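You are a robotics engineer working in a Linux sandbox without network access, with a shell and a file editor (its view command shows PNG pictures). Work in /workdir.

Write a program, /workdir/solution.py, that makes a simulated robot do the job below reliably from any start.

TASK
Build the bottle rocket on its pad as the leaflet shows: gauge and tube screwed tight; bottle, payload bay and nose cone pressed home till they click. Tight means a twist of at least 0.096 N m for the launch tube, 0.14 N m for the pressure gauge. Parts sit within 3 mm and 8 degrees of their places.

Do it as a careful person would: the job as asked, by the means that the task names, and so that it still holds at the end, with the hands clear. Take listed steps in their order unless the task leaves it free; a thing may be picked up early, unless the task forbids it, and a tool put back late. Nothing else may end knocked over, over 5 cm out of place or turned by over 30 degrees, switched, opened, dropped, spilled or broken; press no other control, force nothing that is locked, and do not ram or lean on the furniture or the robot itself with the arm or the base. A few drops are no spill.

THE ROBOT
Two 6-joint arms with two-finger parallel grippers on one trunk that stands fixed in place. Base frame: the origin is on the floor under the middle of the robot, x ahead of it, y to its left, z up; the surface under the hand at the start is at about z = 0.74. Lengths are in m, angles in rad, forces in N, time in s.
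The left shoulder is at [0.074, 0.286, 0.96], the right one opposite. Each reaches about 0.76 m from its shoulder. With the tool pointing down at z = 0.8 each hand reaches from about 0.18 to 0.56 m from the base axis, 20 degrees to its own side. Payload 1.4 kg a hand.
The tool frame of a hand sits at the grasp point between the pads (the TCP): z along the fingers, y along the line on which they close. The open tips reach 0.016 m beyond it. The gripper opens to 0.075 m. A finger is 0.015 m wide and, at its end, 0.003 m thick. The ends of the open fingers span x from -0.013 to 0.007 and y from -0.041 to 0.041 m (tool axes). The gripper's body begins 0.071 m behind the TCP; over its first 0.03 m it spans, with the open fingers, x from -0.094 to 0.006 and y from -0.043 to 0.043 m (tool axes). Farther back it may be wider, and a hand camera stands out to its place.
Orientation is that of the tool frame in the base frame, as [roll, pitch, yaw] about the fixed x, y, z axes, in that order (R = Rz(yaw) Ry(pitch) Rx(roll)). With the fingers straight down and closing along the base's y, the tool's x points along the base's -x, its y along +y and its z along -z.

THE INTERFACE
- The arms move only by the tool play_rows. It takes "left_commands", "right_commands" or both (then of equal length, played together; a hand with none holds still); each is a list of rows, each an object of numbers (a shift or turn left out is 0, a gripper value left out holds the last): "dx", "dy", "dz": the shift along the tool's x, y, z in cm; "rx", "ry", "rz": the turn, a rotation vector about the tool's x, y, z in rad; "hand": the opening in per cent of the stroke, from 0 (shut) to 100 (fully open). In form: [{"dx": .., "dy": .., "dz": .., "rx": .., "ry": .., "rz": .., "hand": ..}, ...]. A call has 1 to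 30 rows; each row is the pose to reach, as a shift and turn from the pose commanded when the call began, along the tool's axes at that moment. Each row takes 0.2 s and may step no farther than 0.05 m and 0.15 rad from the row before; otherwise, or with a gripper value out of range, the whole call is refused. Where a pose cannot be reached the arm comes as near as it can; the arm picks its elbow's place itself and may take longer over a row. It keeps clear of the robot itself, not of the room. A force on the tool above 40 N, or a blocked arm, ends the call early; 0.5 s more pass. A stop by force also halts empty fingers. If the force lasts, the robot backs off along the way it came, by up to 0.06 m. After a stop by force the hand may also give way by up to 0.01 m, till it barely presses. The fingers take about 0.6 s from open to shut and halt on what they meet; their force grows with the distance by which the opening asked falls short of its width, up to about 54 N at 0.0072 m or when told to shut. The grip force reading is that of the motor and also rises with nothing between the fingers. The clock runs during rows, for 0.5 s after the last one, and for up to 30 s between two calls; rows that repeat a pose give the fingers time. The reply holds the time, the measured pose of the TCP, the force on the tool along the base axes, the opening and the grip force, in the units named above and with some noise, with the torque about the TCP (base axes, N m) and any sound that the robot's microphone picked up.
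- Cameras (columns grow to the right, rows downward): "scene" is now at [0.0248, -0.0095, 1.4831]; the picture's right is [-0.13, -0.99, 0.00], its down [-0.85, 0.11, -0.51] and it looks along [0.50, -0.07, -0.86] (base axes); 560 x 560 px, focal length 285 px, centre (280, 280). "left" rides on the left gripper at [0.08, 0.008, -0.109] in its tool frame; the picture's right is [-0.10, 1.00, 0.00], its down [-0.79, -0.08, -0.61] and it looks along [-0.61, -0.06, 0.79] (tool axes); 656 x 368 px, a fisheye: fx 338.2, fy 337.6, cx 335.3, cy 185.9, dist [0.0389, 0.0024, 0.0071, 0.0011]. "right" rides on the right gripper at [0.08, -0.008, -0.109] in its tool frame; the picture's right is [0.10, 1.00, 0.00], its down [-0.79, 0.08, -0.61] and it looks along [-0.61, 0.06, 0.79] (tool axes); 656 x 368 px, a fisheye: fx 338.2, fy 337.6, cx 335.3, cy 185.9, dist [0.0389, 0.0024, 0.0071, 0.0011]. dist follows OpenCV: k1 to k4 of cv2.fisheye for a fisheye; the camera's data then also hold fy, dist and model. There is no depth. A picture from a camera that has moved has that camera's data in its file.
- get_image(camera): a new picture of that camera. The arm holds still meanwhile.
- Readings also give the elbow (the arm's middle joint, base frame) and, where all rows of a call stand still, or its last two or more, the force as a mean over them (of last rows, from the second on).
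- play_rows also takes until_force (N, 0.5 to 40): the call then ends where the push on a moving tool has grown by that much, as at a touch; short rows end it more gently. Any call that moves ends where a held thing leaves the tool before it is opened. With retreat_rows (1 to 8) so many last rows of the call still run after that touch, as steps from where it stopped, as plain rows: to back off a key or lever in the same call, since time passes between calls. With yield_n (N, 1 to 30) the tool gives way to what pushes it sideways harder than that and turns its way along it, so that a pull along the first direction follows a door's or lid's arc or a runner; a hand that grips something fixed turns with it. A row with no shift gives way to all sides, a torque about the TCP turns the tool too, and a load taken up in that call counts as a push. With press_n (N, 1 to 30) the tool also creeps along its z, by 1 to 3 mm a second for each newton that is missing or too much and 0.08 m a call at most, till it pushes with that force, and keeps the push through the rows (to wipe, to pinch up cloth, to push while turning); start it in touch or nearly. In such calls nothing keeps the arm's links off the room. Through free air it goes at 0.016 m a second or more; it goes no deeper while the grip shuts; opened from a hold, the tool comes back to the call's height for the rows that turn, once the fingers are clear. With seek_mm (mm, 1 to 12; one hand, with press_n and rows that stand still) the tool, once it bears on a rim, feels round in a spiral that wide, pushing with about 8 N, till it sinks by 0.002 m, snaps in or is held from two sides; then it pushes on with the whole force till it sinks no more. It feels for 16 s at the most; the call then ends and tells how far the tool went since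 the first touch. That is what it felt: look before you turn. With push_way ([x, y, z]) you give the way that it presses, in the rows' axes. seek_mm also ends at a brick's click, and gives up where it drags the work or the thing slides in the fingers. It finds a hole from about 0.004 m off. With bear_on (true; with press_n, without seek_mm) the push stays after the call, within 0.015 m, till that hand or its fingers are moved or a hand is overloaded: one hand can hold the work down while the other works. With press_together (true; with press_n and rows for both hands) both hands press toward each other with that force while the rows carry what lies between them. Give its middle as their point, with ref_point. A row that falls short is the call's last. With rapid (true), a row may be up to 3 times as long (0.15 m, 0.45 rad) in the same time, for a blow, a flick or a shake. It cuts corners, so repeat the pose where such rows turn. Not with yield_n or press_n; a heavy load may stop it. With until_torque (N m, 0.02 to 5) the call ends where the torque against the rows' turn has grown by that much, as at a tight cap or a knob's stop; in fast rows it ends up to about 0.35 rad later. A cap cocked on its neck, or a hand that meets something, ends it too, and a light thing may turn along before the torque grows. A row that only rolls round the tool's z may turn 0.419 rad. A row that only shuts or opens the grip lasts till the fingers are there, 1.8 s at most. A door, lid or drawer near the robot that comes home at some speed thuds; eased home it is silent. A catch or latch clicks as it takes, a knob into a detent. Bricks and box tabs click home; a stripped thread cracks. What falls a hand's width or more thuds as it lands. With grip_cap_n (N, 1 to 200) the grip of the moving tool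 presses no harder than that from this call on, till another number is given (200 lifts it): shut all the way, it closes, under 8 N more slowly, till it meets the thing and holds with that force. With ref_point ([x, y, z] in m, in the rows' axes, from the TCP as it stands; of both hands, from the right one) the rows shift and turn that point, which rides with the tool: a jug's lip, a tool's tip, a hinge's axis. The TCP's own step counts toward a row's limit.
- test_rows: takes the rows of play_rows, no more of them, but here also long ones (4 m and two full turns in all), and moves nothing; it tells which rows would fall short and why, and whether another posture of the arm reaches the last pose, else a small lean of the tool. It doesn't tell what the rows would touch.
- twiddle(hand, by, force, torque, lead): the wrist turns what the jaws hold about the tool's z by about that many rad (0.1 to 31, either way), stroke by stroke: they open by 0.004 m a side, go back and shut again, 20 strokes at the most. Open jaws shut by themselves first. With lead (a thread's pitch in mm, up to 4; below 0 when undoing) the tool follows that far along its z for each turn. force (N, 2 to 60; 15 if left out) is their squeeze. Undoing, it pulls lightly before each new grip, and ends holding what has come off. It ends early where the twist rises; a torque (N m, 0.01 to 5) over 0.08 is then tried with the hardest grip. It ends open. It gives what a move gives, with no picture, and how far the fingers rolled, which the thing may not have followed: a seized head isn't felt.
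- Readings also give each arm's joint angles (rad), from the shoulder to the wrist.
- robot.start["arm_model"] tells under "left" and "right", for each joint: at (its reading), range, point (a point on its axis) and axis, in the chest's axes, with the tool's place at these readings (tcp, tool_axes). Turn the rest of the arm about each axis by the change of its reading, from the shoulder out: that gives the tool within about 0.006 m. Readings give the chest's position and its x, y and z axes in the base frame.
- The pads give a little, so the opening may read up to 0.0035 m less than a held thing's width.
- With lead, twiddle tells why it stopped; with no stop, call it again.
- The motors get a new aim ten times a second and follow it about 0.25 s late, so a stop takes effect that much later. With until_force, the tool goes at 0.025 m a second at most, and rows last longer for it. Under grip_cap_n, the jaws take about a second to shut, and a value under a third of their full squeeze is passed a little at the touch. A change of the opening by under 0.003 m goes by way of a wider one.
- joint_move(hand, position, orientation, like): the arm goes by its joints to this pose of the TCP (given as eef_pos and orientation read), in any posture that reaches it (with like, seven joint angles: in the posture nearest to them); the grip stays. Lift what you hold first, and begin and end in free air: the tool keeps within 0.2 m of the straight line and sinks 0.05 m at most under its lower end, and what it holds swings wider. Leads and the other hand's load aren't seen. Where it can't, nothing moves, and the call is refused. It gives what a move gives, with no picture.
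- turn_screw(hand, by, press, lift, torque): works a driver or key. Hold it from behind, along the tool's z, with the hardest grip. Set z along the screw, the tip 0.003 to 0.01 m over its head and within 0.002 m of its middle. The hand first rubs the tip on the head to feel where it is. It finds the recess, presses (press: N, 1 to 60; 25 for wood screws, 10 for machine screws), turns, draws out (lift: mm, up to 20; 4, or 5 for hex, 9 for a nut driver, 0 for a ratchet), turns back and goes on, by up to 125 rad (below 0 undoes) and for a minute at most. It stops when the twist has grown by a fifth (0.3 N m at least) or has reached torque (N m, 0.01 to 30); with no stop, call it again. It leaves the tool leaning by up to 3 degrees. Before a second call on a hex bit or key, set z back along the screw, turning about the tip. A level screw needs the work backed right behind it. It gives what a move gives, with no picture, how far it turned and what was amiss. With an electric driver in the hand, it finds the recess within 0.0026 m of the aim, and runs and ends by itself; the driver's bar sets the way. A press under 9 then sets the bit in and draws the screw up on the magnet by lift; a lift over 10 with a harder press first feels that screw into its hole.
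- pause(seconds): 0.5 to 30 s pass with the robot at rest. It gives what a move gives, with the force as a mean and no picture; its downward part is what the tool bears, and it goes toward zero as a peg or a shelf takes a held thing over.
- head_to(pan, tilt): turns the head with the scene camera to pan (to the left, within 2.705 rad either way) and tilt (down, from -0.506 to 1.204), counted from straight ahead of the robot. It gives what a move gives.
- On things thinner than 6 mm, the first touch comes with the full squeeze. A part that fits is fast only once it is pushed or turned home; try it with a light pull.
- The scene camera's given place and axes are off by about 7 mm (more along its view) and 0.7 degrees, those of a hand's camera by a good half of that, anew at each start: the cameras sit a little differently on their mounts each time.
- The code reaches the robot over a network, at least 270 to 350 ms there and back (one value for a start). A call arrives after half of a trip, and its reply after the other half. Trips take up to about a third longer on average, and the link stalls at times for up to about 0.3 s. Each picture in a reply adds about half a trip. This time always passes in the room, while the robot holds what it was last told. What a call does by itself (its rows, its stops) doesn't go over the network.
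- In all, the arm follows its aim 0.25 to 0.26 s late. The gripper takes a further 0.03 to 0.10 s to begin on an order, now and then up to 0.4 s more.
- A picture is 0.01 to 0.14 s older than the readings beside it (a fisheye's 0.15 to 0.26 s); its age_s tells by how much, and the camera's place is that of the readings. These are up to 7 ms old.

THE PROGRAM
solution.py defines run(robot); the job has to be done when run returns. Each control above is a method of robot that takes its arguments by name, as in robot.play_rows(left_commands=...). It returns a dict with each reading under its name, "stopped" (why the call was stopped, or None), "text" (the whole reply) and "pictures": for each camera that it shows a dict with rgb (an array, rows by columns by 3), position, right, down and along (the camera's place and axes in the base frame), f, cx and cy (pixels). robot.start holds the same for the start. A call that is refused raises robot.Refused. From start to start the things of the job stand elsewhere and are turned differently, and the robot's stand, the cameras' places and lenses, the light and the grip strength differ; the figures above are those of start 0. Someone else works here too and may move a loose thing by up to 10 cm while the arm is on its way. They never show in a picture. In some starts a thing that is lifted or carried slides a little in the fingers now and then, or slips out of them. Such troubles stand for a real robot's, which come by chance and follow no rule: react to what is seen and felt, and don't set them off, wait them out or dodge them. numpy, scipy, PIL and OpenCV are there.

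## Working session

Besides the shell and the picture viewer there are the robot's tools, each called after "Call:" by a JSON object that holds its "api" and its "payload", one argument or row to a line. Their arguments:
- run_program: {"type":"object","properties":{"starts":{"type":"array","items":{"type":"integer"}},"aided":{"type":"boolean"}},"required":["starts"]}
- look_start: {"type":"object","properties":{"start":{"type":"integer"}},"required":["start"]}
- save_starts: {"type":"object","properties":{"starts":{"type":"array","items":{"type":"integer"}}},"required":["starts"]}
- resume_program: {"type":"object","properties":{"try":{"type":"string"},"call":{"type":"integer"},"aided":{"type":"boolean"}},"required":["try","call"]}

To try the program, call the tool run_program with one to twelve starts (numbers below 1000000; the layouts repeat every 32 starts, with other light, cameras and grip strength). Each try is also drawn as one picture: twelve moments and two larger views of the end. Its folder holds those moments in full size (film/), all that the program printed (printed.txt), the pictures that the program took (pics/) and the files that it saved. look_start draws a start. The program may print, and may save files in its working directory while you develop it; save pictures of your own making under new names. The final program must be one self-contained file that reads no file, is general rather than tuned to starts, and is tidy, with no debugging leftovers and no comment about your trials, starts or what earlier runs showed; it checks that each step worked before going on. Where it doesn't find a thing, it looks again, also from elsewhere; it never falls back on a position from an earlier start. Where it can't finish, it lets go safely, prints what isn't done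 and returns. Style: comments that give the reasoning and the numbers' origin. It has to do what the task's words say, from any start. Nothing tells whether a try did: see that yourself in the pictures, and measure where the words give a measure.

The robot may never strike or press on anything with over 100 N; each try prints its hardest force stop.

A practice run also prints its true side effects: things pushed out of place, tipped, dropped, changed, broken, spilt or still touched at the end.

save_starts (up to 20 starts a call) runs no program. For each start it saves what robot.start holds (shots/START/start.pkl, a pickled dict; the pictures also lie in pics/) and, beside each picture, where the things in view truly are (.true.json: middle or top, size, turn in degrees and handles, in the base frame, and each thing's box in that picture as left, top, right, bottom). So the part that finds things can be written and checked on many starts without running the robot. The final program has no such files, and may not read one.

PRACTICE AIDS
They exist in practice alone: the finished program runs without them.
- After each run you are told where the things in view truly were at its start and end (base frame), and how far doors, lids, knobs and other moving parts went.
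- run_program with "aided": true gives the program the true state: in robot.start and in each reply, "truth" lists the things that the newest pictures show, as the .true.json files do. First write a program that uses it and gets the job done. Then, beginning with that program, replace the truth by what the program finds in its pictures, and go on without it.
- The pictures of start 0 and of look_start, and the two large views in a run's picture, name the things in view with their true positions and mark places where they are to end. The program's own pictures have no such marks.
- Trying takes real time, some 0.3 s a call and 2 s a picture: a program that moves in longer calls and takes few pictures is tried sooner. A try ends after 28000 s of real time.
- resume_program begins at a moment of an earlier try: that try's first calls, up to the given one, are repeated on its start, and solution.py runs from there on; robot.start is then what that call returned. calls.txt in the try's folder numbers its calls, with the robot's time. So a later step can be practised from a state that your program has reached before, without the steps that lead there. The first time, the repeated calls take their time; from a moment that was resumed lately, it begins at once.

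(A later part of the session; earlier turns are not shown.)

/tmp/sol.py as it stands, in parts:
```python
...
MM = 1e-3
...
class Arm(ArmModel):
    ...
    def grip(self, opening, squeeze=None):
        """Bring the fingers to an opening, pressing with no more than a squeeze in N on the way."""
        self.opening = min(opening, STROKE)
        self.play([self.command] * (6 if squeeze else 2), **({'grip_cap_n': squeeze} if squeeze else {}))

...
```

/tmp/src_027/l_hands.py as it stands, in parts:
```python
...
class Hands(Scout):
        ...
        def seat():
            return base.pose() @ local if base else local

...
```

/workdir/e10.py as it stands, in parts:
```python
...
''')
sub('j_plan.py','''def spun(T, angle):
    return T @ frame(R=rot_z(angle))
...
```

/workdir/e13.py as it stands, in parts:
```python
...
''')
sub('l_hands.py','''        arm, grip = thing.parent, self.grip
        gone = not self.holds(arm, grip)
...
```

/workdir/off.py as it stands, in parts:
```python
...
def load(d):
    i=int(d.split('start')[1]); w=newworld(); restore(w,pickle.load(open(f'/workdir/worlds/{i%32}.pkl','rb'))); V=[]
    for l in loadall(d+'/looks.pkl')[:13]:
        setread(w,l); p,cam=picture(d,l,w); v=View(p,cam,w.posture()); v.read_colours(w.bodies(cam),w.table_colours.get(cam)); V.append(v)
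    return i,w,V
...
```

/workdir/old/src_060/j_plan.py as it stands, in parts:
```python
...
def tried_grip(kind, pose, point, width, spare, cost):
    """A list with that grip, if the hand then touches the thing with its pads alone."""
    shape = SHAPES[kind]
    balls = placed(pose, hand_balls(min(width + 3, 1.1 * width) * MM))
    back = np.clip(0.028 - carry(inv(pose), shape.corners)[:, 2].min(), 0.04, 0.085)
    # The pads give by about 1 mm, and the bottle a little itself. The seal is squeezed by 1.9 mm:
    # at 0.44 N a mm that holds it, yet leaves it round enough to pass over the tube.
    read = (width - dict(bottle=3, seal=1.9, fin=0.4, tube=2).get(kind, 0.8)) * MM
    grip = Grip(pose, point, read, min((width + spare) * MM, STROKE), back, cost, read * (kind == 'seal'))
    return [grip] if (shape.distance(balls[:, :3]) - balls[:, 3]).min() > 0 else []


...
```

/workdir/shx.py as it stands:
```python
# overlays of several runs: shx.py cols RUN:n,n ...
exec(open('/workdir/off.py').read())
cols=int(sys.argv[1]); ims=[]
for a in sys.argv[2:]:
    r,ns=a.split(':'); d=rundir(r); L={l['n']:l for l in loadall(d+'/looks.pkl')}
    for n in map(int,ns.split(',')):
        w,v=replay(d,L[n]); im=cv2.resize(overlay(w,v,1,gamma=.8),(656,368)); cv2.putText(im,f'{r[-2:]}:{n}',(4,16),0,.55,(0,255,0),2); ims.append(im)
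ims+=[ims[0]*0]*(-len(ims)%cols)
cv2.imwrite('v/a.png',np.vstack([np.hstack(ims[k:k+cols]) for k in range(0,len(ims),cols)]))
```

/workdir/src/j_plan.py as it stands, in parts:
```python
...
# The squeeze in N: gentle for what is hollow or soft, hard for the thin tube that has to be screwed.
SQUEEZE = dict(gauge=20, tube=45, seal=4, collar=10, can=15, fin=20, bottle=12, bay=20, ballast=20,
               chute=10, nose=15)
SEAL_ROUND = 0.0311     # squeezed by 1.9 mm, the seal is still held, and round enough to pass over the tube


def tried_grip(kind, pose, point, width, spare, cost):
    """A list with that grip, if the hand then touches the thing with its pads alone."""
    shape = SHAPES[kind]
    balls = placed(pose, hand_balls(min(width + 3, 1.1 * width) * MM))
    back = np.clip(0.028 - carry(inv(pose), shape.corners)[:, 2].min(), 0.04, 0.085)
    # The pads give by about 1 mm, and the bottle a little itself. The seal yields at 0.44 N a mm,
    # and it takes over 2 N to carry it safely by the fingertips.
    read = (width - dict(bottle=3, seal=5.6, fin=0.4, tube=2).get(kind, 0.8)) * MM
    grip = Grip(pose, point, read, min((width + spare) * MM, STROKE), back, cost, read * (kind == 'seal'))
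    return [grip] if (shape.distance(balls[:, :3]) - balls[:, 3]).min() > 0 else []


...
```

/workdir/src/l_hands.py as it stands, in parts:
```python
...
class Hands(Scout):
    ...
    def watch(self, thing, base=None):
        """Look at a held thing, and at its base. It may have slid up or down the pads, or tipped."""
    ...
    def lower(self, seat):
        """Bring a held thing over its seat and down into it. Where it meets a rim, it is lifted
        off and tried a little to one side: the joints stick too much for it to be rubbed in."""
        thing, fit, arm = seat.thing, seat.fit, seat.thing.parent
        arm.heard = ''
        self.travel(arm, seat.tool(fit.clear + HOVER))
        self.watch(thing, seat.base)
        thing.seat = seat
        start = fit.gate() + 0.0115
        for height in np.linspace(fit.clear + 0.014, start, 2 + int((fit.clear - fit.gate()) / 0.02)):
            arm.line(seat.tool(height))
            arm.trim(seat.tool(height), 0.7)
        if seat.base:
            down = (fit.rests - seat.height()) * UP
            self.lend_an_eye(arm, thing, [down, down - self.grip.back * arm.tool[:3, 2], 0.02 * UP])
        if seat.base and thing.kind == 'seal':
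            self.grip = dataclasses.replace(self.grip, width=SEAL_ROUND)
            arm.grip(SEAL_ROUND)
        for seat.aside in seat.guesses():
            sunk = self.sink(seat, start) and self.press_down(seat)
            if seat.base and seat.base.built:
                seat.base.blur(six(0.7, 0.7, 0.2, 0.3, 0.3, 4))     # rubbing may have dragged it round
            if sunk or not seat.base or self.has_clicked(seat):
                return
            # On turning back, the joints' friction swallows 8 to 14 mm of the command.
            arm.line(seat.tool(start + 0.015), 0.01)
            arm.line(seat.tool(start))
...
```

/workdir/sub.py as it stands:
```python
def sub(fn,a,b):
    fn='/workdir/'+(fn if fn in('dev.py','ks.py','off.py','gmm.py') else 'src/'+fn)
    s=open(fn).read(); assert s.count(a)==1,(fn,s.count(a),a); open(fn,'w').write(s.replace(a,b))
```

```bash
cd /workdir; export OMP_NUM_THREADS=1 OPENBLAS_NUM_THREADS=1; python3 shx.py 2 061_start206:150,152,157 061_start211:249 061_start214:246 061_start206:143; python3 - <<'E'
import pickle,glob,numpy as np
def loadall(fn):
    f=open(fn,'rb'); out=[]
    while True:
        try: out.append(pickle.load(f))
        except EOFError: return out
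for s,a,b in((214,246,254),):
  for m in loadall(f'runs/061_start{s}/moves.pkl'):
    if a<m['n']<b: print(m['n'],m['arm'][0],m['rows'],'%.1f'%(m['gap']*1e3),m['opt'] or '',m['force'].round(1),end=' | ')
for l in loadall('runs/061_start211/looks.pkl'):
    if 245<l['n']<400:
        c=[t['centre'] for t in l['truth'] or [] if t['name']=='neck seal']
        if c: print(l['n'],c[0],end=';')
E
grep -h -B1 -A1 "gap 2[78]\.\|gap 3[0-9]\." runs/061_*/log.txt | grep -c "gap 2[78]"
```

```text
247 l 1 49.1  [5.5 3.3 6.5] | 248 l 1 49.1  [5.5 1.6 5.8] | 249 l 1 49.1  [5.1 3.2 7.1] | 250 l 2 49.1  [ 4.4  1.  10.5] | 251 l 6 38.0 {'grip_cap_n': 4} [ 4.3  3.6 10.8] | 252 l 2 49.0  [ 4.5  2.7 10.4] | 253 l 4 49.0  [ 0.   0.6 -3. ] | 247 [0.269, 0.411, 0.773];249 [0.371, 0.069, 0.885];253 [0.371, 0.069, 0.859];255 [0.371, 0.069, 0.859];258 [0.371, 0.069, 0.859];260 [0.371, 0.069, 0.859];262 [0.371, 0.069, 0.859];265 [0.371, 0.069, 0.859];268 [0.371, 0.069, 0.859];270 [0.371, 0.069, 0.859];273 [0.371, 0.069, 0.859];275 [0.371, 0.069, 0.859];277 [0.371, 0.069, 0.859];280 [0.371, 0.069, 0.859];283 [0.371, 0.069, 0.859];285 [0.371, 0.069, 0.859];287 [0.371, 0.069, 0.859];290 [0.371, 0.069, 0.859];292 [0.371, 0.069, 0.859];294 [0.371, 0.069, 0.859];297 [0.371, 0.069, 0.859];300 [0.371, 0.069, 0.859];302 [0.371, 0.069, 0.859];305 [0.371, 0.069, 0.859];307 [0.371, 0.069, 0.859];309 [0.371, 0.069, 0.859];312 [0.371, 0.069, 0.859];315 [0.371, 0.069, 0.859];317 [0.371, 0.069, 0.859];319 [0.371, 0.069, 0.859];322 [0.371, 0.069, 0.859];324 [0.371, 0.069, 0.859];326 [0.371, 0.069, 0.859];329 [0.371, 0.069, 0.859];332 [0.371, 0.069, 0.859];334 [0.371, 0.069, 0.859];337 [0.371, 0.069, 0.859];339 [0.371, 0.069, 0.859];341 [0.371, 0.069, 0.859];344 [0.371, 0.069, 0.859];347 [0.371, 0.069, 0.859];349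 [0.371, 0.069, 0.859];351 [0.371, 0.069, 0.859];354 [0.371, 0.069, 0.859];356 [0.371, 0.069, 0.859];358 [0.371, 0.069, 0.859];361 [0.371, 0.069, 0.859];364 [0.371, 0.069, 0.859];366 [0.371, 0.069, 0.859];369 [0.371, 0.069, 0.859];371 [0.371, 0.069, 0.859];373 [0.371, 0.069, 0.859];376 [0.371, 0.069, 0.859];379 [0.371, 0.069, 0.859];381 [0.371, 0.069, 0.859];385 [0.371, 0.069, 0.859];389 [0.371, 0.069, 0.859];391 [0.371, 0.069, 0.859];32
```

View /workdir/v/a.png

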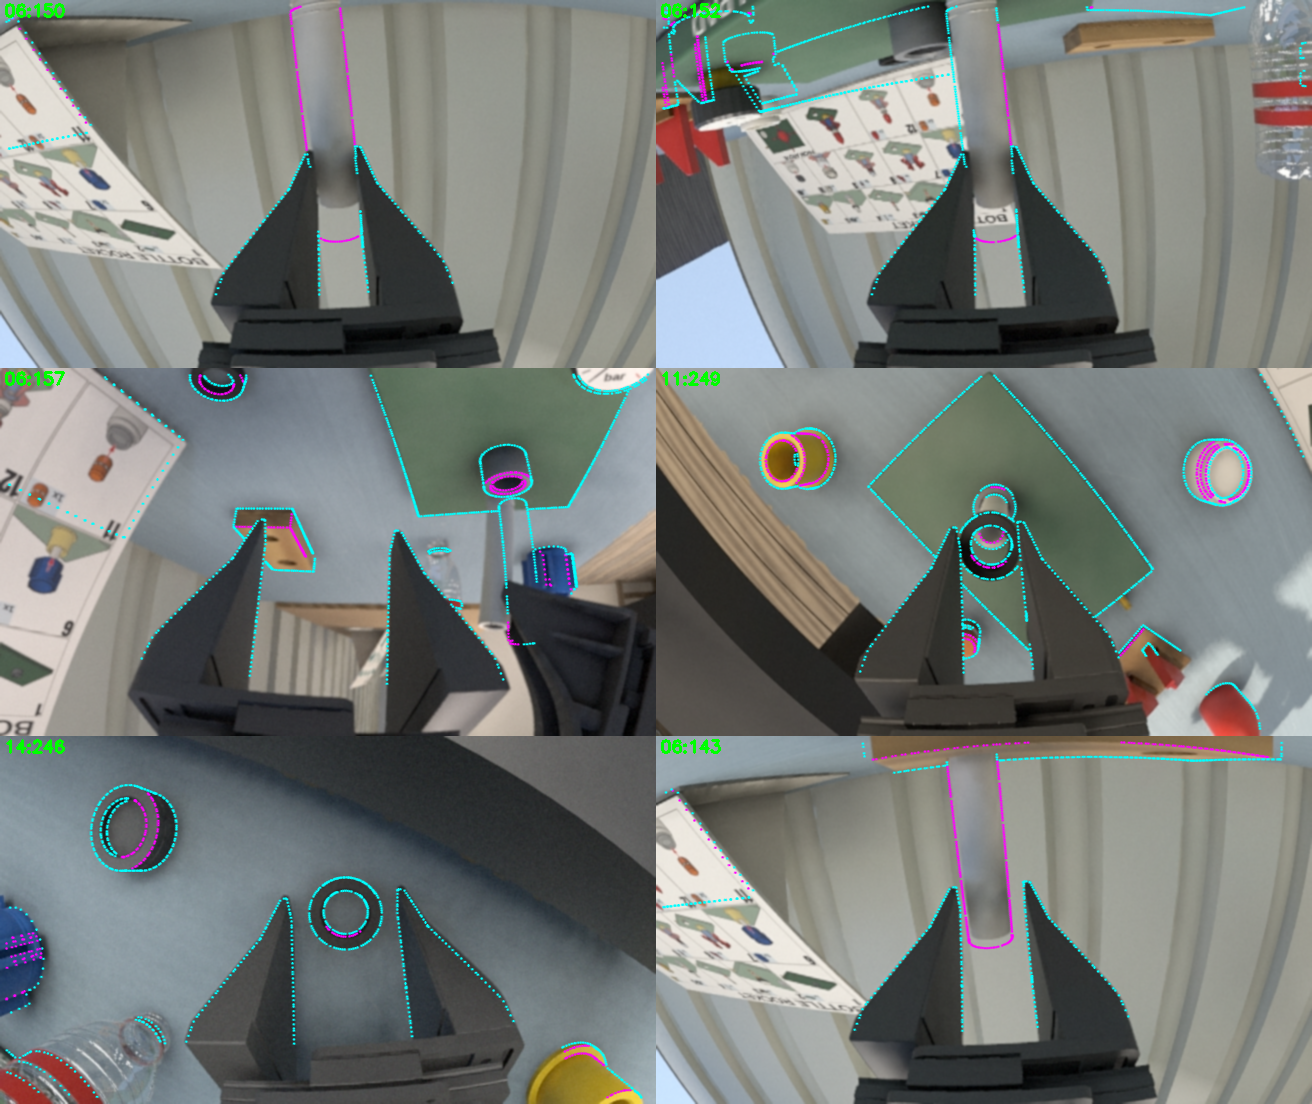

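```bash
cd /workdir; python3 - <<'E'
from sub import sub
sub('j_plan.py', """    # The pads give by about 1 mm, and the bottle a little itself. The seal yields at 0.44 N a mm,
    # and it takes over 2 N to carry it safely by the fingertips.
    read = (width - dict(bottle=3, seal=5.6, fin=0.4, tube=2).get(kind, 0.8)) * MM
""", """    # The pads give by about 1 mm, and the bottle a little itself. The seal is squeezed by 1.9 mm:
    # at 0.44 N a mm that holds it, yet leaves it round enough to pass over the tube.
    read = (width - dict(bottle=3, seal=1.9, fin=0.4, tube=2).get(kind, 0.8)) * MM
""")
sub('j_plan.py', """SEAL_ROUND = 0.0311     # squeezed by 1.9 mm, the seal is still held, and round enough to pass over the tube
""", "")
sub('l_hands.py', """        if seat.base and thing.kind == 'seal':
            self.grip = dataclasses.replace(self.grip, width=SEAL_ROUND)
            arm.grip(SEAL_ROUND)
""", "")
sub('l_hands.py', """        self.watch(thing, seat.base)
        thing.seat = seat
""", """        thing.seat = seat
        self.watch(thing, seat.base)
""")
sub('j_plan.py', "seal=4, collar", "seal=5, collar")
E
sed -n 140,345p src/g_sight.py
```

```text
            return False
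        if share > 0.4:
            self.scores[node] = score
        if score < 0.15:
            return score > -0.1 and (np.trace(spread) < 3 ** 2 or closely and node.kind not in FAINT)
        if loose and shift @ np.linalg.solve(spread + noise, shift) > 3.5 ** 2:
            if node.parent is None:
                node.blur(six(15, 15, 0, 0, 0, 5))
            elif node.parent is view.camera.parent and node.kind != 'tube':
                node.blur(six(8, 0.3, 8, 0.3, 8, 0.3))      # it has slid between the pads
            else:
                return True
        hints[node] = node.shape.centre, view.project(X) + shift, noise
        return True

    @staticmethod
    def lose(thing):
        thing.last_place = thing.place()
        thing.parent, thing.found, thing.built = None, False, False

    def trial(self, view, thing, T, reach, detail=26):
        """How well a thing shows within reach of the pose T: the score, its weight as evidence,
        the best pose, and a hint for fit()."""
        group, X = self.group(thing), carry(T, thing.shape.centre)
        pixels = view.scale(X) * thing.shape.radius
        if not view.shows(view.project(X), -0.5 * pixels):
            return 0, 0, T, None
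        score, share, shift, noise = view.match(
            [(n.shape, T @ inv(thing.pose()) @ n.pose(), None) for n in group],
            self.bodies(view.camera, group), reach * view.scale(X) + 2, detail)
        if shift is None or share < (0.3 if thing.kind in FURNITURE else 0.5):
            return 0, 0, T, None
        uv = view.project(X) + shift
        return (score, share * min(1, pixels / 16), shifted(T, view.on_plane(uv, X[2]) - X),
                (thing.shape.centre, uv, noise))

    def free(self, thing, T):
        """Whether a thing could be at T without reaching deep into another."""
        points = carry(T, np.vstack([thing.shape.skin, thing.shape.centre]))
        return all(t.shape.distance(carry(inv(t.pose()), points)).min() > -0.005
                   for t in self.things if t.known() and not t.rides_on(thing))

    def ways_to_rest(self, view, thing, uv, fallen):
        """Scores and poses in which a thing might show about a pixel: the best first, and each
        unlike those before it."""
        poses, reach = resting_poses(thing.kind, fallen), min(0.5 * thing.shape.radius + 0.01, 0.07)
        floor = TABLE if thing.kind in FURNITURE else self.ground(view.on_plane(uv, TABLE + 0.02))
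        tried, given = [], []
        for T in poses:
            patch = carry(T, LEAFLET_PATCH if thing.kind == 'leaflet' else thing.shape.centre)
            up = patch[2] if fallen else TELLTALES[thing.kind][1] * MM
            T = shifted(T, [*(view.on_plane(uv, floor + up) - patch)[:2], floor])
            tried.append(self.trial(view, thing, T, reach, 16))
        for _, _, T, _ in sorted(tried, key=first, reverse=True):
            alike = [norm(offset(T, P)[3:]) for P in given if abs(P[2, 2] - T[2, 2]) < 0.2]
            if len(alike) < 3 and min(alike, default=9) > 25 * DEG:
                given.append(T)
                score, weight, T, _ = max(
                    (self.trial(view, thing, swung(T, carry(T, thing.shape.centre), rot_z(yaw * DEG)), 0.3 * reach)
                     for yaw in ((0, -5, 5) if len(poses) > 1 else (0,))), key=first)
                yield score * weight ** 0.3, T

    def sightings(self, view, thing, fallen):
        """The poses, with their scores, in which a thing would best explain patches of its colour."""
        colours, height, half = TELLTALES[thing.kind]
        for uv in self.patches(view, self.bodies(view.camera, self.group(thing)), colours, height * MM, half * MM):
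            score, T = next(self.ways_to_rest(view, thing, uv, fallen))
            if score > 0.05 and (abs(T[:2, 3] - AREA[0]) < AREA[1]).all() and (
                    thing.kind in FURNITURE or self.free(thing, T)):
                yield score, T

    def poll(self, thing, T, views):
        """The mean score of a pose in some views, and each view's trial."""
        votes = [self.trial(view, thing, T, 0.008) for view in self.revisit(views)]
        scores, weights = np.array([vote[:2] for vote in votes]).T
        return scores @ weights / (weights.sum() + 0.1), votes

    def find(self, thing, views, needed=SEEN, fallen=True):
        """Put a thing where some views agree best that it is, if they do agree on a place."""
        haunts = thing.seat.haunts() if thing.seat and not thing.found else []
        poses = [thing.pose()] * thing.found + [thing.seat.base.pose() @ local for local in haunts]
        polls = [self.poll(thing, T, views) for T in poses]
        if max(map(first, polls), default=0) < SURE + 0.1:
            for _, T in sorted((sighting for view in self.revisit(views)
                                for sighting in self.sightings(view, thing, fallen)), key=first)[::-1]:
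                apart = [norm(offset(T, P) / six(15, 15, 15, 30, 30, 30)) for P in poses]
                if len(poses) < 5 + len(haunts) and min(apart, default=9) > 1:
                    score, votes = self.poll(thing, T, views)
                    letdowns = sum(norm(carry(T, thing.shape.centre) - p) < 0.025 for p in thing.missed_at)
                    poses.append(T)
                    polls.append((score * 0.8 ** letdowns, votes))
        self.polls = [(round(float(s), 2), T[:2, 3].round(2).tolist()) for (s, _), T in zip(polls, poses)] #DEV
        top = max(map(first, polls), default=-1)
        if top < needed or thing.found and top < polls[0][0] + 0.1:
            return
        # Between places whose colours do about equally well, the edges decide.
        rivals = [i for i, (score, _) in enumerate(polls) if score >= max(needed, top - 0.2)]
        best = rivals[0] if len(rivals) == 1 else max(rivals, key=lambda i: self.merit(
            self.anchor, thing, None, poses[i], six(10, 10, 2, 3, 3, 6), views))
        score, votes = polls[best]
        if best < len(haunts):
            self.anchor(thing, thing.seat.base, haunts[best], six(3, 3, 4, 8, 8, 4), views)
        else:
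            ranked = sorted(zip(views, votes), key=lambda p: p[1][0] * p[1][1], reverse=True)
            T = ranked[0][1][2]
            if fallen:
                T = self.which_way_up(thing, T, [view for view, _ in ranked[:4]], None if score > SURE else 0)
                if T is None:
                    return
            self.set_down(thing, T, views)
            self.footprint.append(thing.place()[:2])
        self.scores[thing] = score

    def merit(self, place, *arguments):
        """What anchor() or set_down() would return; nothing is changed."""
        with self.state.supposing():
            return place(*arguments)

    def anchor(self, thing, base, local, sigma, views):
        """Place a thing afresh and fit it to some views. Returns how much of its edges shows in them."""
        thing.put(base, local, sigma, carry(local, thing.shape.centre))
        thing.found, support = True, 0
        for view, (score, _, _, hint) in zip(self.revisit(views), self.poll(thing, thing.pose(), views)[1]):
            if score > SEEN / 2 or hint and thing.kind in PALE:
                self.fit(view, self.group(thing), {thing: hint} if score > SEEN / 2 else {})
                support += view.support(thing, self.bodies(view.camera)).sum()
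        return support

    def set_down(self, thing, T, views):
        """As anchor(), for a loose thing that rests about as T has it."""
        upright = abs(T[2, 2]) > 0.999
        if not upright or len(resting_poses(thing.kind, False)) > 1:
            T = max((swung(T, carry(T, thing.shape.centre), rot_z(yaw * DEG)) for yaw in (0, -3, 3, -7, 7)),
                    key=lambda T: self.poll(thing, T, views)[0])
        return self.anchor(thing, None, T, six(30, 30, 0.1, 0, 0, 8) if upright else six(30, 30, 2, 4, 4, 12), views)

    def which_way_up(self, thing, T, views, support=None):
        """Colours tell well where a thing is, but edges tell better how it lies. Returns the way of
        resting about T whose edges show best; or None, if T's support is not clearly outdone."""

        def lead(P):
            return 1 if P[2, 2] < 0.9 else 1.1 if thing.touched else 2

        options = [T]
        for view in self.revisit(views[:1]):
            uv = view.project(carry(T, thing.shape.centre))
            options += [P for _, P in self.ways_to_rest(view, thing, uv, True)]
        merits = [lead(P) * self.merit(self.set_down, thing, P, views) for P in options]
        self.merits = [(round(lean(P) / DEG), round(heading(P[:3, 2]) / DEG), round(float(self.poll(thing, P, views)[0]), 2), round(float(m))) for P, m in zip(options, merits)] #DEV
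        if support is None or max(merits) > 1.2 * lead(T) * max(support, 5):
            return options[np.argmax(merits)]
        return None

    def scrutinise(self, view, thing):
        """Settle by its edges what the colours leave in doubt about a thing that is seen from close by."""
        support = view.support(thing, self.bodies(view.camera))
        if thing.parent is None and (thing.touched or support.mean() < 0.2):
            T = self.which_way_up(thing, thing.pose(), [view], support.sum())
            if T is not None:
                self.set_down(thing, T, [view])
                self.scores[thing] = self.poll(thing, thing.pose(), [view])[0]
        elif thing.parent in self.arms and len(support) > 30:
            # It may have slid or tipped between the pads by more than the fit can follow.
            slides = (0, -7, 7, -14, 14) * bool(thing.kind != 'seal' or support.mean() < 0.12)
            tips = (-12, 12, -24, 24, -38, 38, -52, 52) * bool(support.mean() < 0.12)
            self.reconsider(view, thing, support, six(4, 0.4, 4, 0.7, 5, 0.7),
                            [shifted(thing.local, mm * MM * thing.parent.tool[2, :3]) for mm in slides]
                            + [swung(thing.local, np.zeros(3), rot_y(a * DEG)) for a in tips])
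        elif thing.kind == 'can' and thing.built and len(support) > 30:
            # A fin that bears on its rim can cock it on the collar.
            cocked = [swung(shifted(thing.local, 0.003 * UP), CAN_PIVOT, rot(12 * DEG * level(a * DEG)))
                      for a in range(0, 360, 45)]
            self.reconsider(view, thing, support, six(3, 3, 2, 4, 4, 5), cocked * bool(support.mean() < 0.17))
            self.mind_the_grooves(view, thing)
        elif thing.kind == 'seal' and thing.parent and thing in self.scores:
            # The shadow at the socket's foot can pass for it, so only the very spot counts.
            self.scores[thing] = self.trial(view, thing, thing.pose(), 0.001)[0]
        if thing.kind not in FAINT:     # in deep shade or glare, its edges still show that it is there
            support = view.support(thing, self.bodies(view.camera))
            if len(support) > 20:
                self.scores[thing] = max(self.scores.get(thing, -1), 2.5 * (support.mean() - 0.03))

    def reconsider(self, view, thing, support, sigma, options):
        """Move a thing to one of some other places on its parent, if its edges show clearly better there.

        Any fresh fit gains a little by bending to this one picture. So a place is held against the best
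        of the fresh fits that have stayed put; the tube's sides show as well however far it has slid."""
        middle = thing.middle()

        def outcome(local):
            return self.anchor(thing, thing.parent, local, sigma, [view]), norm(thing.middle() - middle)

        merits, moves = np.reshape([self.merit(outcome, local) for local in options], (-1, 2)).T
        staying = max(merits[moves < 0.005], default=np.inf)
        needed = min(1.6 * support.sum() + 8, max(staying, support.sum()) + 6)
        if max(merits, default=0) > max(0.18 * len(support), needed):
            note('  reconsider', thing.kind, len(support), round(support.sum()), np.round(merits), np.round(moves * 1e3)) #DEV
            self.anchor(thing, thing.parent, options[np.argmax(merits)], sigma, [view])
            self.scores[thing] = self.poll(thing, thing.pose(), [view])[0]

    def jostle(self):
        """Allow that the pad has been shifted a little."""
        self.parts['pad'].blur(six(3, 3, 0, 0, 0, 1.5))

    def mind_the_pad(self, view, pad):
        """The pad is light, and may be dragged by a centimetre or two. Its colour hardly tells of that,
```

```bash
cd /workdir; sed -n 1,262p src/f_view.py
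```

```text
# ---------------------------------------------------------------------------
# Pictures: colours, templates and edges
# ---------------------------------------------------------------------------

# A pixel is described by log(red / green), log(blue / green) and log brightness, each less the
# table's, which takes out the light and the camera's colour cast. Each row is one shade of a
# colour: the mean of these three, their standard deviations, and their correlations.
#SHADES


def shade_weights():
    """Each shade's log likelihood, as weights on the products of a pixel's three figures."""
    rows = []
    for _, *figures in SHADES:
        mean, sigma, (ab, ac, bc) = np.reshape(figures, (3, 3))
        C = np.array([[1, ab, ac], [ab, 1, bc], [ac, bc, 1]]) * np.outer(sigma, sigma)
        M = np.c_[np.eye(3), -mean]
        Q = -0.5 * M.T @ np.linalg.inv(C) @ M
        Q[3, 3] -= 0.5 * math.log(np.linalg.det(C))
        rows.append((Q * (2 - np.eye(4)))[np.triu_indices(4)])
    return np.float32(rows)


def cast(bodies, eye, rays):
    """For each ray: the depth, the number of the body, the face and the colour that it meets."""
    depth = np.full(len(rays), 9.0)
    who, face, colour = np.full(len(rays), -1), np.zeros(len(rays), int), np.zeros(len(rays), int)
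    for i, (shape, T, _) in enumerate(bodies):
        hit, d, f = shape.cast((eye - T[:3, 3]) @ T[:3, :3], rays, T[:3, :3])
        nearer = d < depth[hit]
        hit, f = hit[nearer], f[nearer]
        paint = shape.paint if T[2, 2] > 0.8 else np.where(shape.paint == LIT, WHITE, shape.paint)
        depth[hit], who[hit], face[hit], colour[hit] = d[nearer], i, f, paint[f]
    return depth, who, face, colour


def grid(low, counts, step):
    u, v = np.meshgrid(*(low[k] + step * np.arange(counts[k]) for k in (0, 1)))
    return np.stack([u, v], -1)


class View:
    """One picture, with its lens and the likeness of each pixel to each colour."""

    WEIGHTS = shade_weights()

    def __init__(self, picture, camera, posture):
        self.camera, self.posture = camera, posture
        self.rgb = cv2.GaussianBlur(np.float32(picture['rgb']), (0, 0), 0.7)
        self.size = np.array(self.rgb.shape[1::-1])
        self.f = np.array([picture['f'], picture.get('fy', picture['f'])])
        self.centre = np.array([picture['cx'], picture['cy']])
        self.bulge = np.r_[1, picture['dist']] if 'dist' in picture else None
        self.likeness = self.brightness = None

    def project(self, X):
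        T = self.camera.pose()
        X = (X - T[:3, 3]) @ T[:3, :3]
        r = norm(X[..., :2]) + 1e-12
        a = np.minimum(np.arctan2(r, X[..., 2]), 1.45)
        out = np.tan(a) if self.bulge is None else a * np.polyval(self.bulge[::-1], a * a)
        return X[..., :2] * (out / r)[..., None] * self.f + self.centre

    def rays(self, uv):
        xy = (uv.reshape(-1, 2) - self.centre) / self.f
        r = norm(xy) + 1e-12
        a = np.arctan(r) if self.bulge is None else r
        for _ in range(0 if self.bulge is None else 5):
            a = r / np.polyval(self.bulge[::-1], a * a)
        return np.c_[xy * (np.sin(a) / r)[:, None], np.cos(a)] @ self.camera.pose()[:3, :3].T

    def cast(self, bodies, uv):
        found = cast(bodies, self.camera.place(), self.rays(uv))
        return [a.reshape(uv.shape[:-1]) for a in found]

    def on_plane(self, uv, z):
        eye, rays = self.camera.place(), self.rays(uv)
        along = (z - eye[2]) / np.minimum(rays[:, 2], -0.02)
        return (eye + rays * along[:, None]).reshape(uv.shape[:-1] + (3,))

    def past_the_table(self, uv):
        """Beyond the table lies a pale wall, against which white proves nothing."""
        return (abs(self.on_plane(uv, TABLE)[..., :2] - AREA[0]) > np.add(AREA[1], 0.1)).any(-1)

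    def shows(self, uv, margin=0):
        return ((uv >= margin) & (uv <= self.size - 1 - margin)).all(-1)

    def scale(self, X):
        """Pixels for each metre at X."""
        return self.f[0] / norm(X - self.camera.place())

    def slopes(self, X, ways):
        """How far, in pixels along ways, the points X move for each unit of their twist."""
        moved = self.project(X + 1e-5 * np.r_[np.zeros((1, 3)), np.eye(3)][:, None])
        D = ((moved[1:] - moved[0]) * ways).sum(-1).T / 1e-5
        return np.hstack([D, np.cross(X, D)])

    def figures(self, bodies, last):
        """Each pixel's three figures, and the table's colour that they were counted from."""
        logs = np.log(self.rgb + 8) @ np.float32([[1, 0, 1 / 3], [-1, -1, 1 / 3], [0, 1, 1 / 3]])
        uv = grid((6, 6), self.size // 12, 12)
        x, y, _ = np.moveaxis(self.on_plane(uv, TABLE), -1, 0)
        samples = logs[uv[..., 1], uv[..., 0]]
        bare = (self.cast(bodies, uv)[1] < 0) & (x > 0.2) & (x < 0.8) & (abs(y) < 0.6)
        # The table is the commonest greyish blue in sight.
        bluish = samples[bare & (norm(samples[..., :2] - [-0.12, 0.1]) < 0.25)
                         & (samples[..., 1] > samples[..., 0] - 0.03)]
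        table = np.median(bluish, 0) if len(bluish) > 40 or last is None and len(bluish) else last
        if table is None:
            raise Trouble('the table is not in sight')
        # Sun and shade change it from place to place, and what stands there along with it.
        weight = np.float32(bare & (norm((samples - table) / [0.08, 0.08, 0.9]) < 1))[..., None]
        near = cv2.GaussianBlur(np.dstack([(samples - table) * weight, weight]), (0, 0), 3)
        figures = logs - table - cv2.resize(near[..., :3] / (near[..., 3:] + 0.05), tuple(self.size))
        # Where white is too bright for the camera, its tint is lost.
        figures[(self.rgb[..., 0] > 246) & (self.rgb[..., 2] > 215)] = SHADES[-1][1:4]
        return figures, table

    def read_colours(self, bodies, last):
        figures, table = self.figures(bodies, last)
        terms = np.vstack([figures.reshape(-1, 3).T, np.ones((1, self.size.prod()), np.float32)])
        i, j = np.triu_indices(4)
        odds = self.WEIGHTS @ (terms[i] * terms[j])
        # -2 is the log likelihood of a colour that belongs to nothing here.
        best = np.maximum(odds.max(0), -2)
        self.likeness = np.full((len(COLOURS), self.size.prod()), 0.6, np.float16)
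        for c, colour in enumerate(COLOURS[:ANY]):
            own = odds[[name == colour for name, *_ in SHADES]].max(0)
            self.likeness[c] = 1 / (1 + ((best - own) / 3) ** 2)
        self.brightness = math.exp(table[2])
        return table

    def like(self, colour, uv):
        u, v = np.moveaxis(np.clip(np.rint(uv), 0, self.size - 1).astype(int), -1, 0)
        return np.float32(self.likeness[colour, v * self.size[0] + u])

    def match(self, group, others, reach, detail=26):
        """Slide a drawing of some bodies over the picture, by up to reach pixels.

        Returns a score from -1 (not there) over 0 (can't tell) to 1, the share of the drawing
        that is in sight, the best shift, and that shift's covariance."""
        corners = np.vstack([carry(T, shape.corners) for shape, T, _ in group])
        uv = np.clip(self.project(corners), -0.3 * self.size, 1.3 * self.size)
        step = max(1.0, math.sqrt(np.ptp(uv, axis=0).prod()) / detail, reach / 24)
        n = math.ceil(reach / step)
        counts = (np.ptp(uv, axis=0) / step).astype(int) + 8 + 2 * n
        uv = grid(uv.min(0) - (n + 3) * step, counts, step)
        inner = slice(n, counts[1] - n), slice(n, counts[0] - n)
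        depth, who, _, colour = self.cast(group, uv[inner])
        behind, _, _, backdrop = self.cast(others, uv)
        drawn = (who >= 0) & (colour != ANY)
        if not drawn.any():
            return 0, 0, None, None
        clear = self.shows(uv) & (behind > depth.min())
        seen = drawn & (depth < behind[inner] + 0.002)
        share = (seen & clear[inner]).sum() / drawn.sum()
        if seen.sum() < 8:
            return 0, share, None, None
        usual = self.like(backdrop, uv)
        wall = (behind > 8) & self.past_the_table(uv)
        usual[wall] = np.maximum(usual[wall], self.like(WHITE, uv[wall]))

        def slide(values, mask):
            return cv2.matchTemplate(np.float32(values * clear), np.float32(mask), cv2.TM_CCORR)

        gains = {c: self.like(c, uv) - usual for c in np.unique(colour[seen])}
        gain = sum(slide(values, seen & (colour == c)) for c, values in gains.items())
        count = slide(1, seen)
        # Its colours have to end at its outline.
        near, far = (cv2.dilate(np.uint8(who >= 0), np.ones((k, k))) for k in (3, 7))
        stray = slide(np.max([0 * usual, *gains.values()], 0), far > near) / (slide(1, far > near) + 4)
        scores = gain / np.maximum(count, max(0.5 * seen.sum(), 10)) - stray
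        shifts = grid((-n * step, -n * step), scores.shape[::-1], step).reshape(-1, 2)
        scores = scores.ravel()
        best = scores.argmax()
        weights = np.exp((scores - scores[best]) / 0.03)
        weights /= weights.sum()
        near_best = weights * (norm(shifts - shifts[best]) < 1.5 * step)
        shift = near_best @ shifts / near_best.sum()
        spread = (shifts - shift).T * weights @ (shifts - shift) + np.eye(2) * (1 + 0.7 * step) ** 2
        return scores[best], count.ravel()[best] / drawn.sum(), shift, spread

    def outlines(self, nodes, bodies):
        """For each node, sample the edges that ought to show: points and tangents in its own
        frame, the colours on either side, and which side is the node's (0: both)."""
        eye, drafts = self.camera.place(), []
        for node in nodes:
            T = node.pose()
            edges = node.shape.edges(carry(inv(T), eye))
            apart = max(1.0, 2.5 / (self.scale(T[:3, 3]) * MM), len(edges) / 700)
            edges = edges[np.arange(0, len(edges), apart).astype(int)]
            X, uv, normal, stretch = self.edge_places(T, edges)
            keep = self.shows(uv, 6) & (stretch > 0.35)
            drafts.append((edges[keep], norm(X - eye)[keep],
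                           uv[keep, None] + normal[keep, None] * np.c_[[-2.2, -0.5, 0.5, 2.2]]))
        hits = self.cast(bodies, np.vstack([draft[2] for draft in drafts]))
        ends = np.cumsum([len(draft[0]) for draft in drafts])[:-1]
        samples = {}
        for node, (edges, distance, uv), depth, who, face, colour in zip(
                nodes, drafts, *(np.split(a, ends) for a in hits)):
            own = who[:, 1:3] == [owner for _, _, owner in bodies].index(node)
            beyond = depth[:, 1:3] - distance[:, None]
            slop = 1 / self.scale(node.place())
            in_sight = ((beyond > np.where(own, -0.01, -0.002) - 3 * slop).all(1)
                        & (own & (beyond < 0.005 + 3 * slop)).any(1))
            face = 1000 * who + face
            crease = (face[:, 1] != face[:, 2]) | (abs(beyond[:, 0] - beyond[:, 1]) > 0.008)
            alone = (face[:, 0] == face[:, 1]) & (face[:, 2] == face[:, 3])
            contrast = ((colour[:, 1] != colour[:, 2]) & (colour[:, 0] == colour[:, 1])
                        & (colour[:, 2] == colour[:, 3]))
            painted = (own & (colour[:, 1:3] != ANY)).any(1)
            keep = in_sight & painted & (contrast | crease & alone & (node.kind != 'finger'))
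            if node.kind in PALE:
                colour = np.where((who < 0) & self.past_the_table(uv), WHITE, colour)
            samples[node] = edges[keep], colour[keep, 1:3], (own[:, 0] * 1.0 - own[:, 1])[keep]
        return samples

    def support(self, node, bodies):
        """For each sample of a node's edges, how much better than by chance an edge shows just there."""
        edges, colours, _ = self.outlines([node], bodies)[node]
        if len(edges) < 6:
            return np.zeros(1)
        _, uv, normal, _ = self.edge_places(node.pose(), edges)
        miss, quality = self.find_edges(uv, normal, colours, 2)
        return quality / (1 + miss ** 2) - 0.1

    def edge_places(self, T, edges):
        X = carry(T, edges[:, :3])
        uv = self.project(X)
        along = self.project(X + edges[:, 3:] @ T[:3, :3].T * 1e-4) - uv
        return X, uv, unit(along)[:, ::-1] * [1, -1], norm(along) / (1e-4 * self.scale(X))

    def find_edges(self, uv, normal, colours, reach):
        """How far along each normal the edge is found, and how well it shows (0 to 1)."""
        pitch = 0.5 if reach < 4 else 1.0
        n = round(1 / pitch)
        s = np.arange(-reach - 4, reach + 4.01, pitch)
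        line = uv[:, None] + s[:, None] * normal[:, None]
        aside = normal[:, None, ::-1] * [1, -1]
        rgb = sum(cv2.remap(self.rgb, np.float32(line + k * aside), None, cv2.INTER_LINEAR,
                            borderMode=cv2.BORDER_REPLICATE) for k in (-1, 0, 1)) / 3
        lead = self.like(colours[:, :1], line) - self.like(colours[:, 1:], line)

        def at(values, pixels):
            """The values that many pixels on from each place within reach."""
            start = round((4 + pixels) * n)
            return values[:, start:start + len(s) - 8 * n]

        d = pitch
        before, here, after = (norm(at(rgb, k + d) - at(rgb, k - d)) / (2 * d * self.brightness)
                               for k in (-d, 0, d))
        change = sum(at(lead, -k) - at(lead, k) for k in (1, 2, 3)) / 3
        s = s[4 * n:-4 * n]
        contrast = colours[:, :1] != colours[:, 1:]
        quality = here / (here + 0.04) * np.where(contrast, np.clip(0.35 + 0.5 * change, 0.05, 1), 0.6)
        quality *= (here > before) & (here >= after) & (here > 0.015)
        best = np.arange(len(uv)), (quality * np.exp(-(s / reach) ** 2)).argmax(1)
        before, here, after = before[best], here[best], after[best]
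        peak = np.clip(0.5 * (before - after) / (before - 2 * here + after - 1e-9), -0.5, 0.5)
        return s[best[1]] + pitch * peak, quality[best]
```

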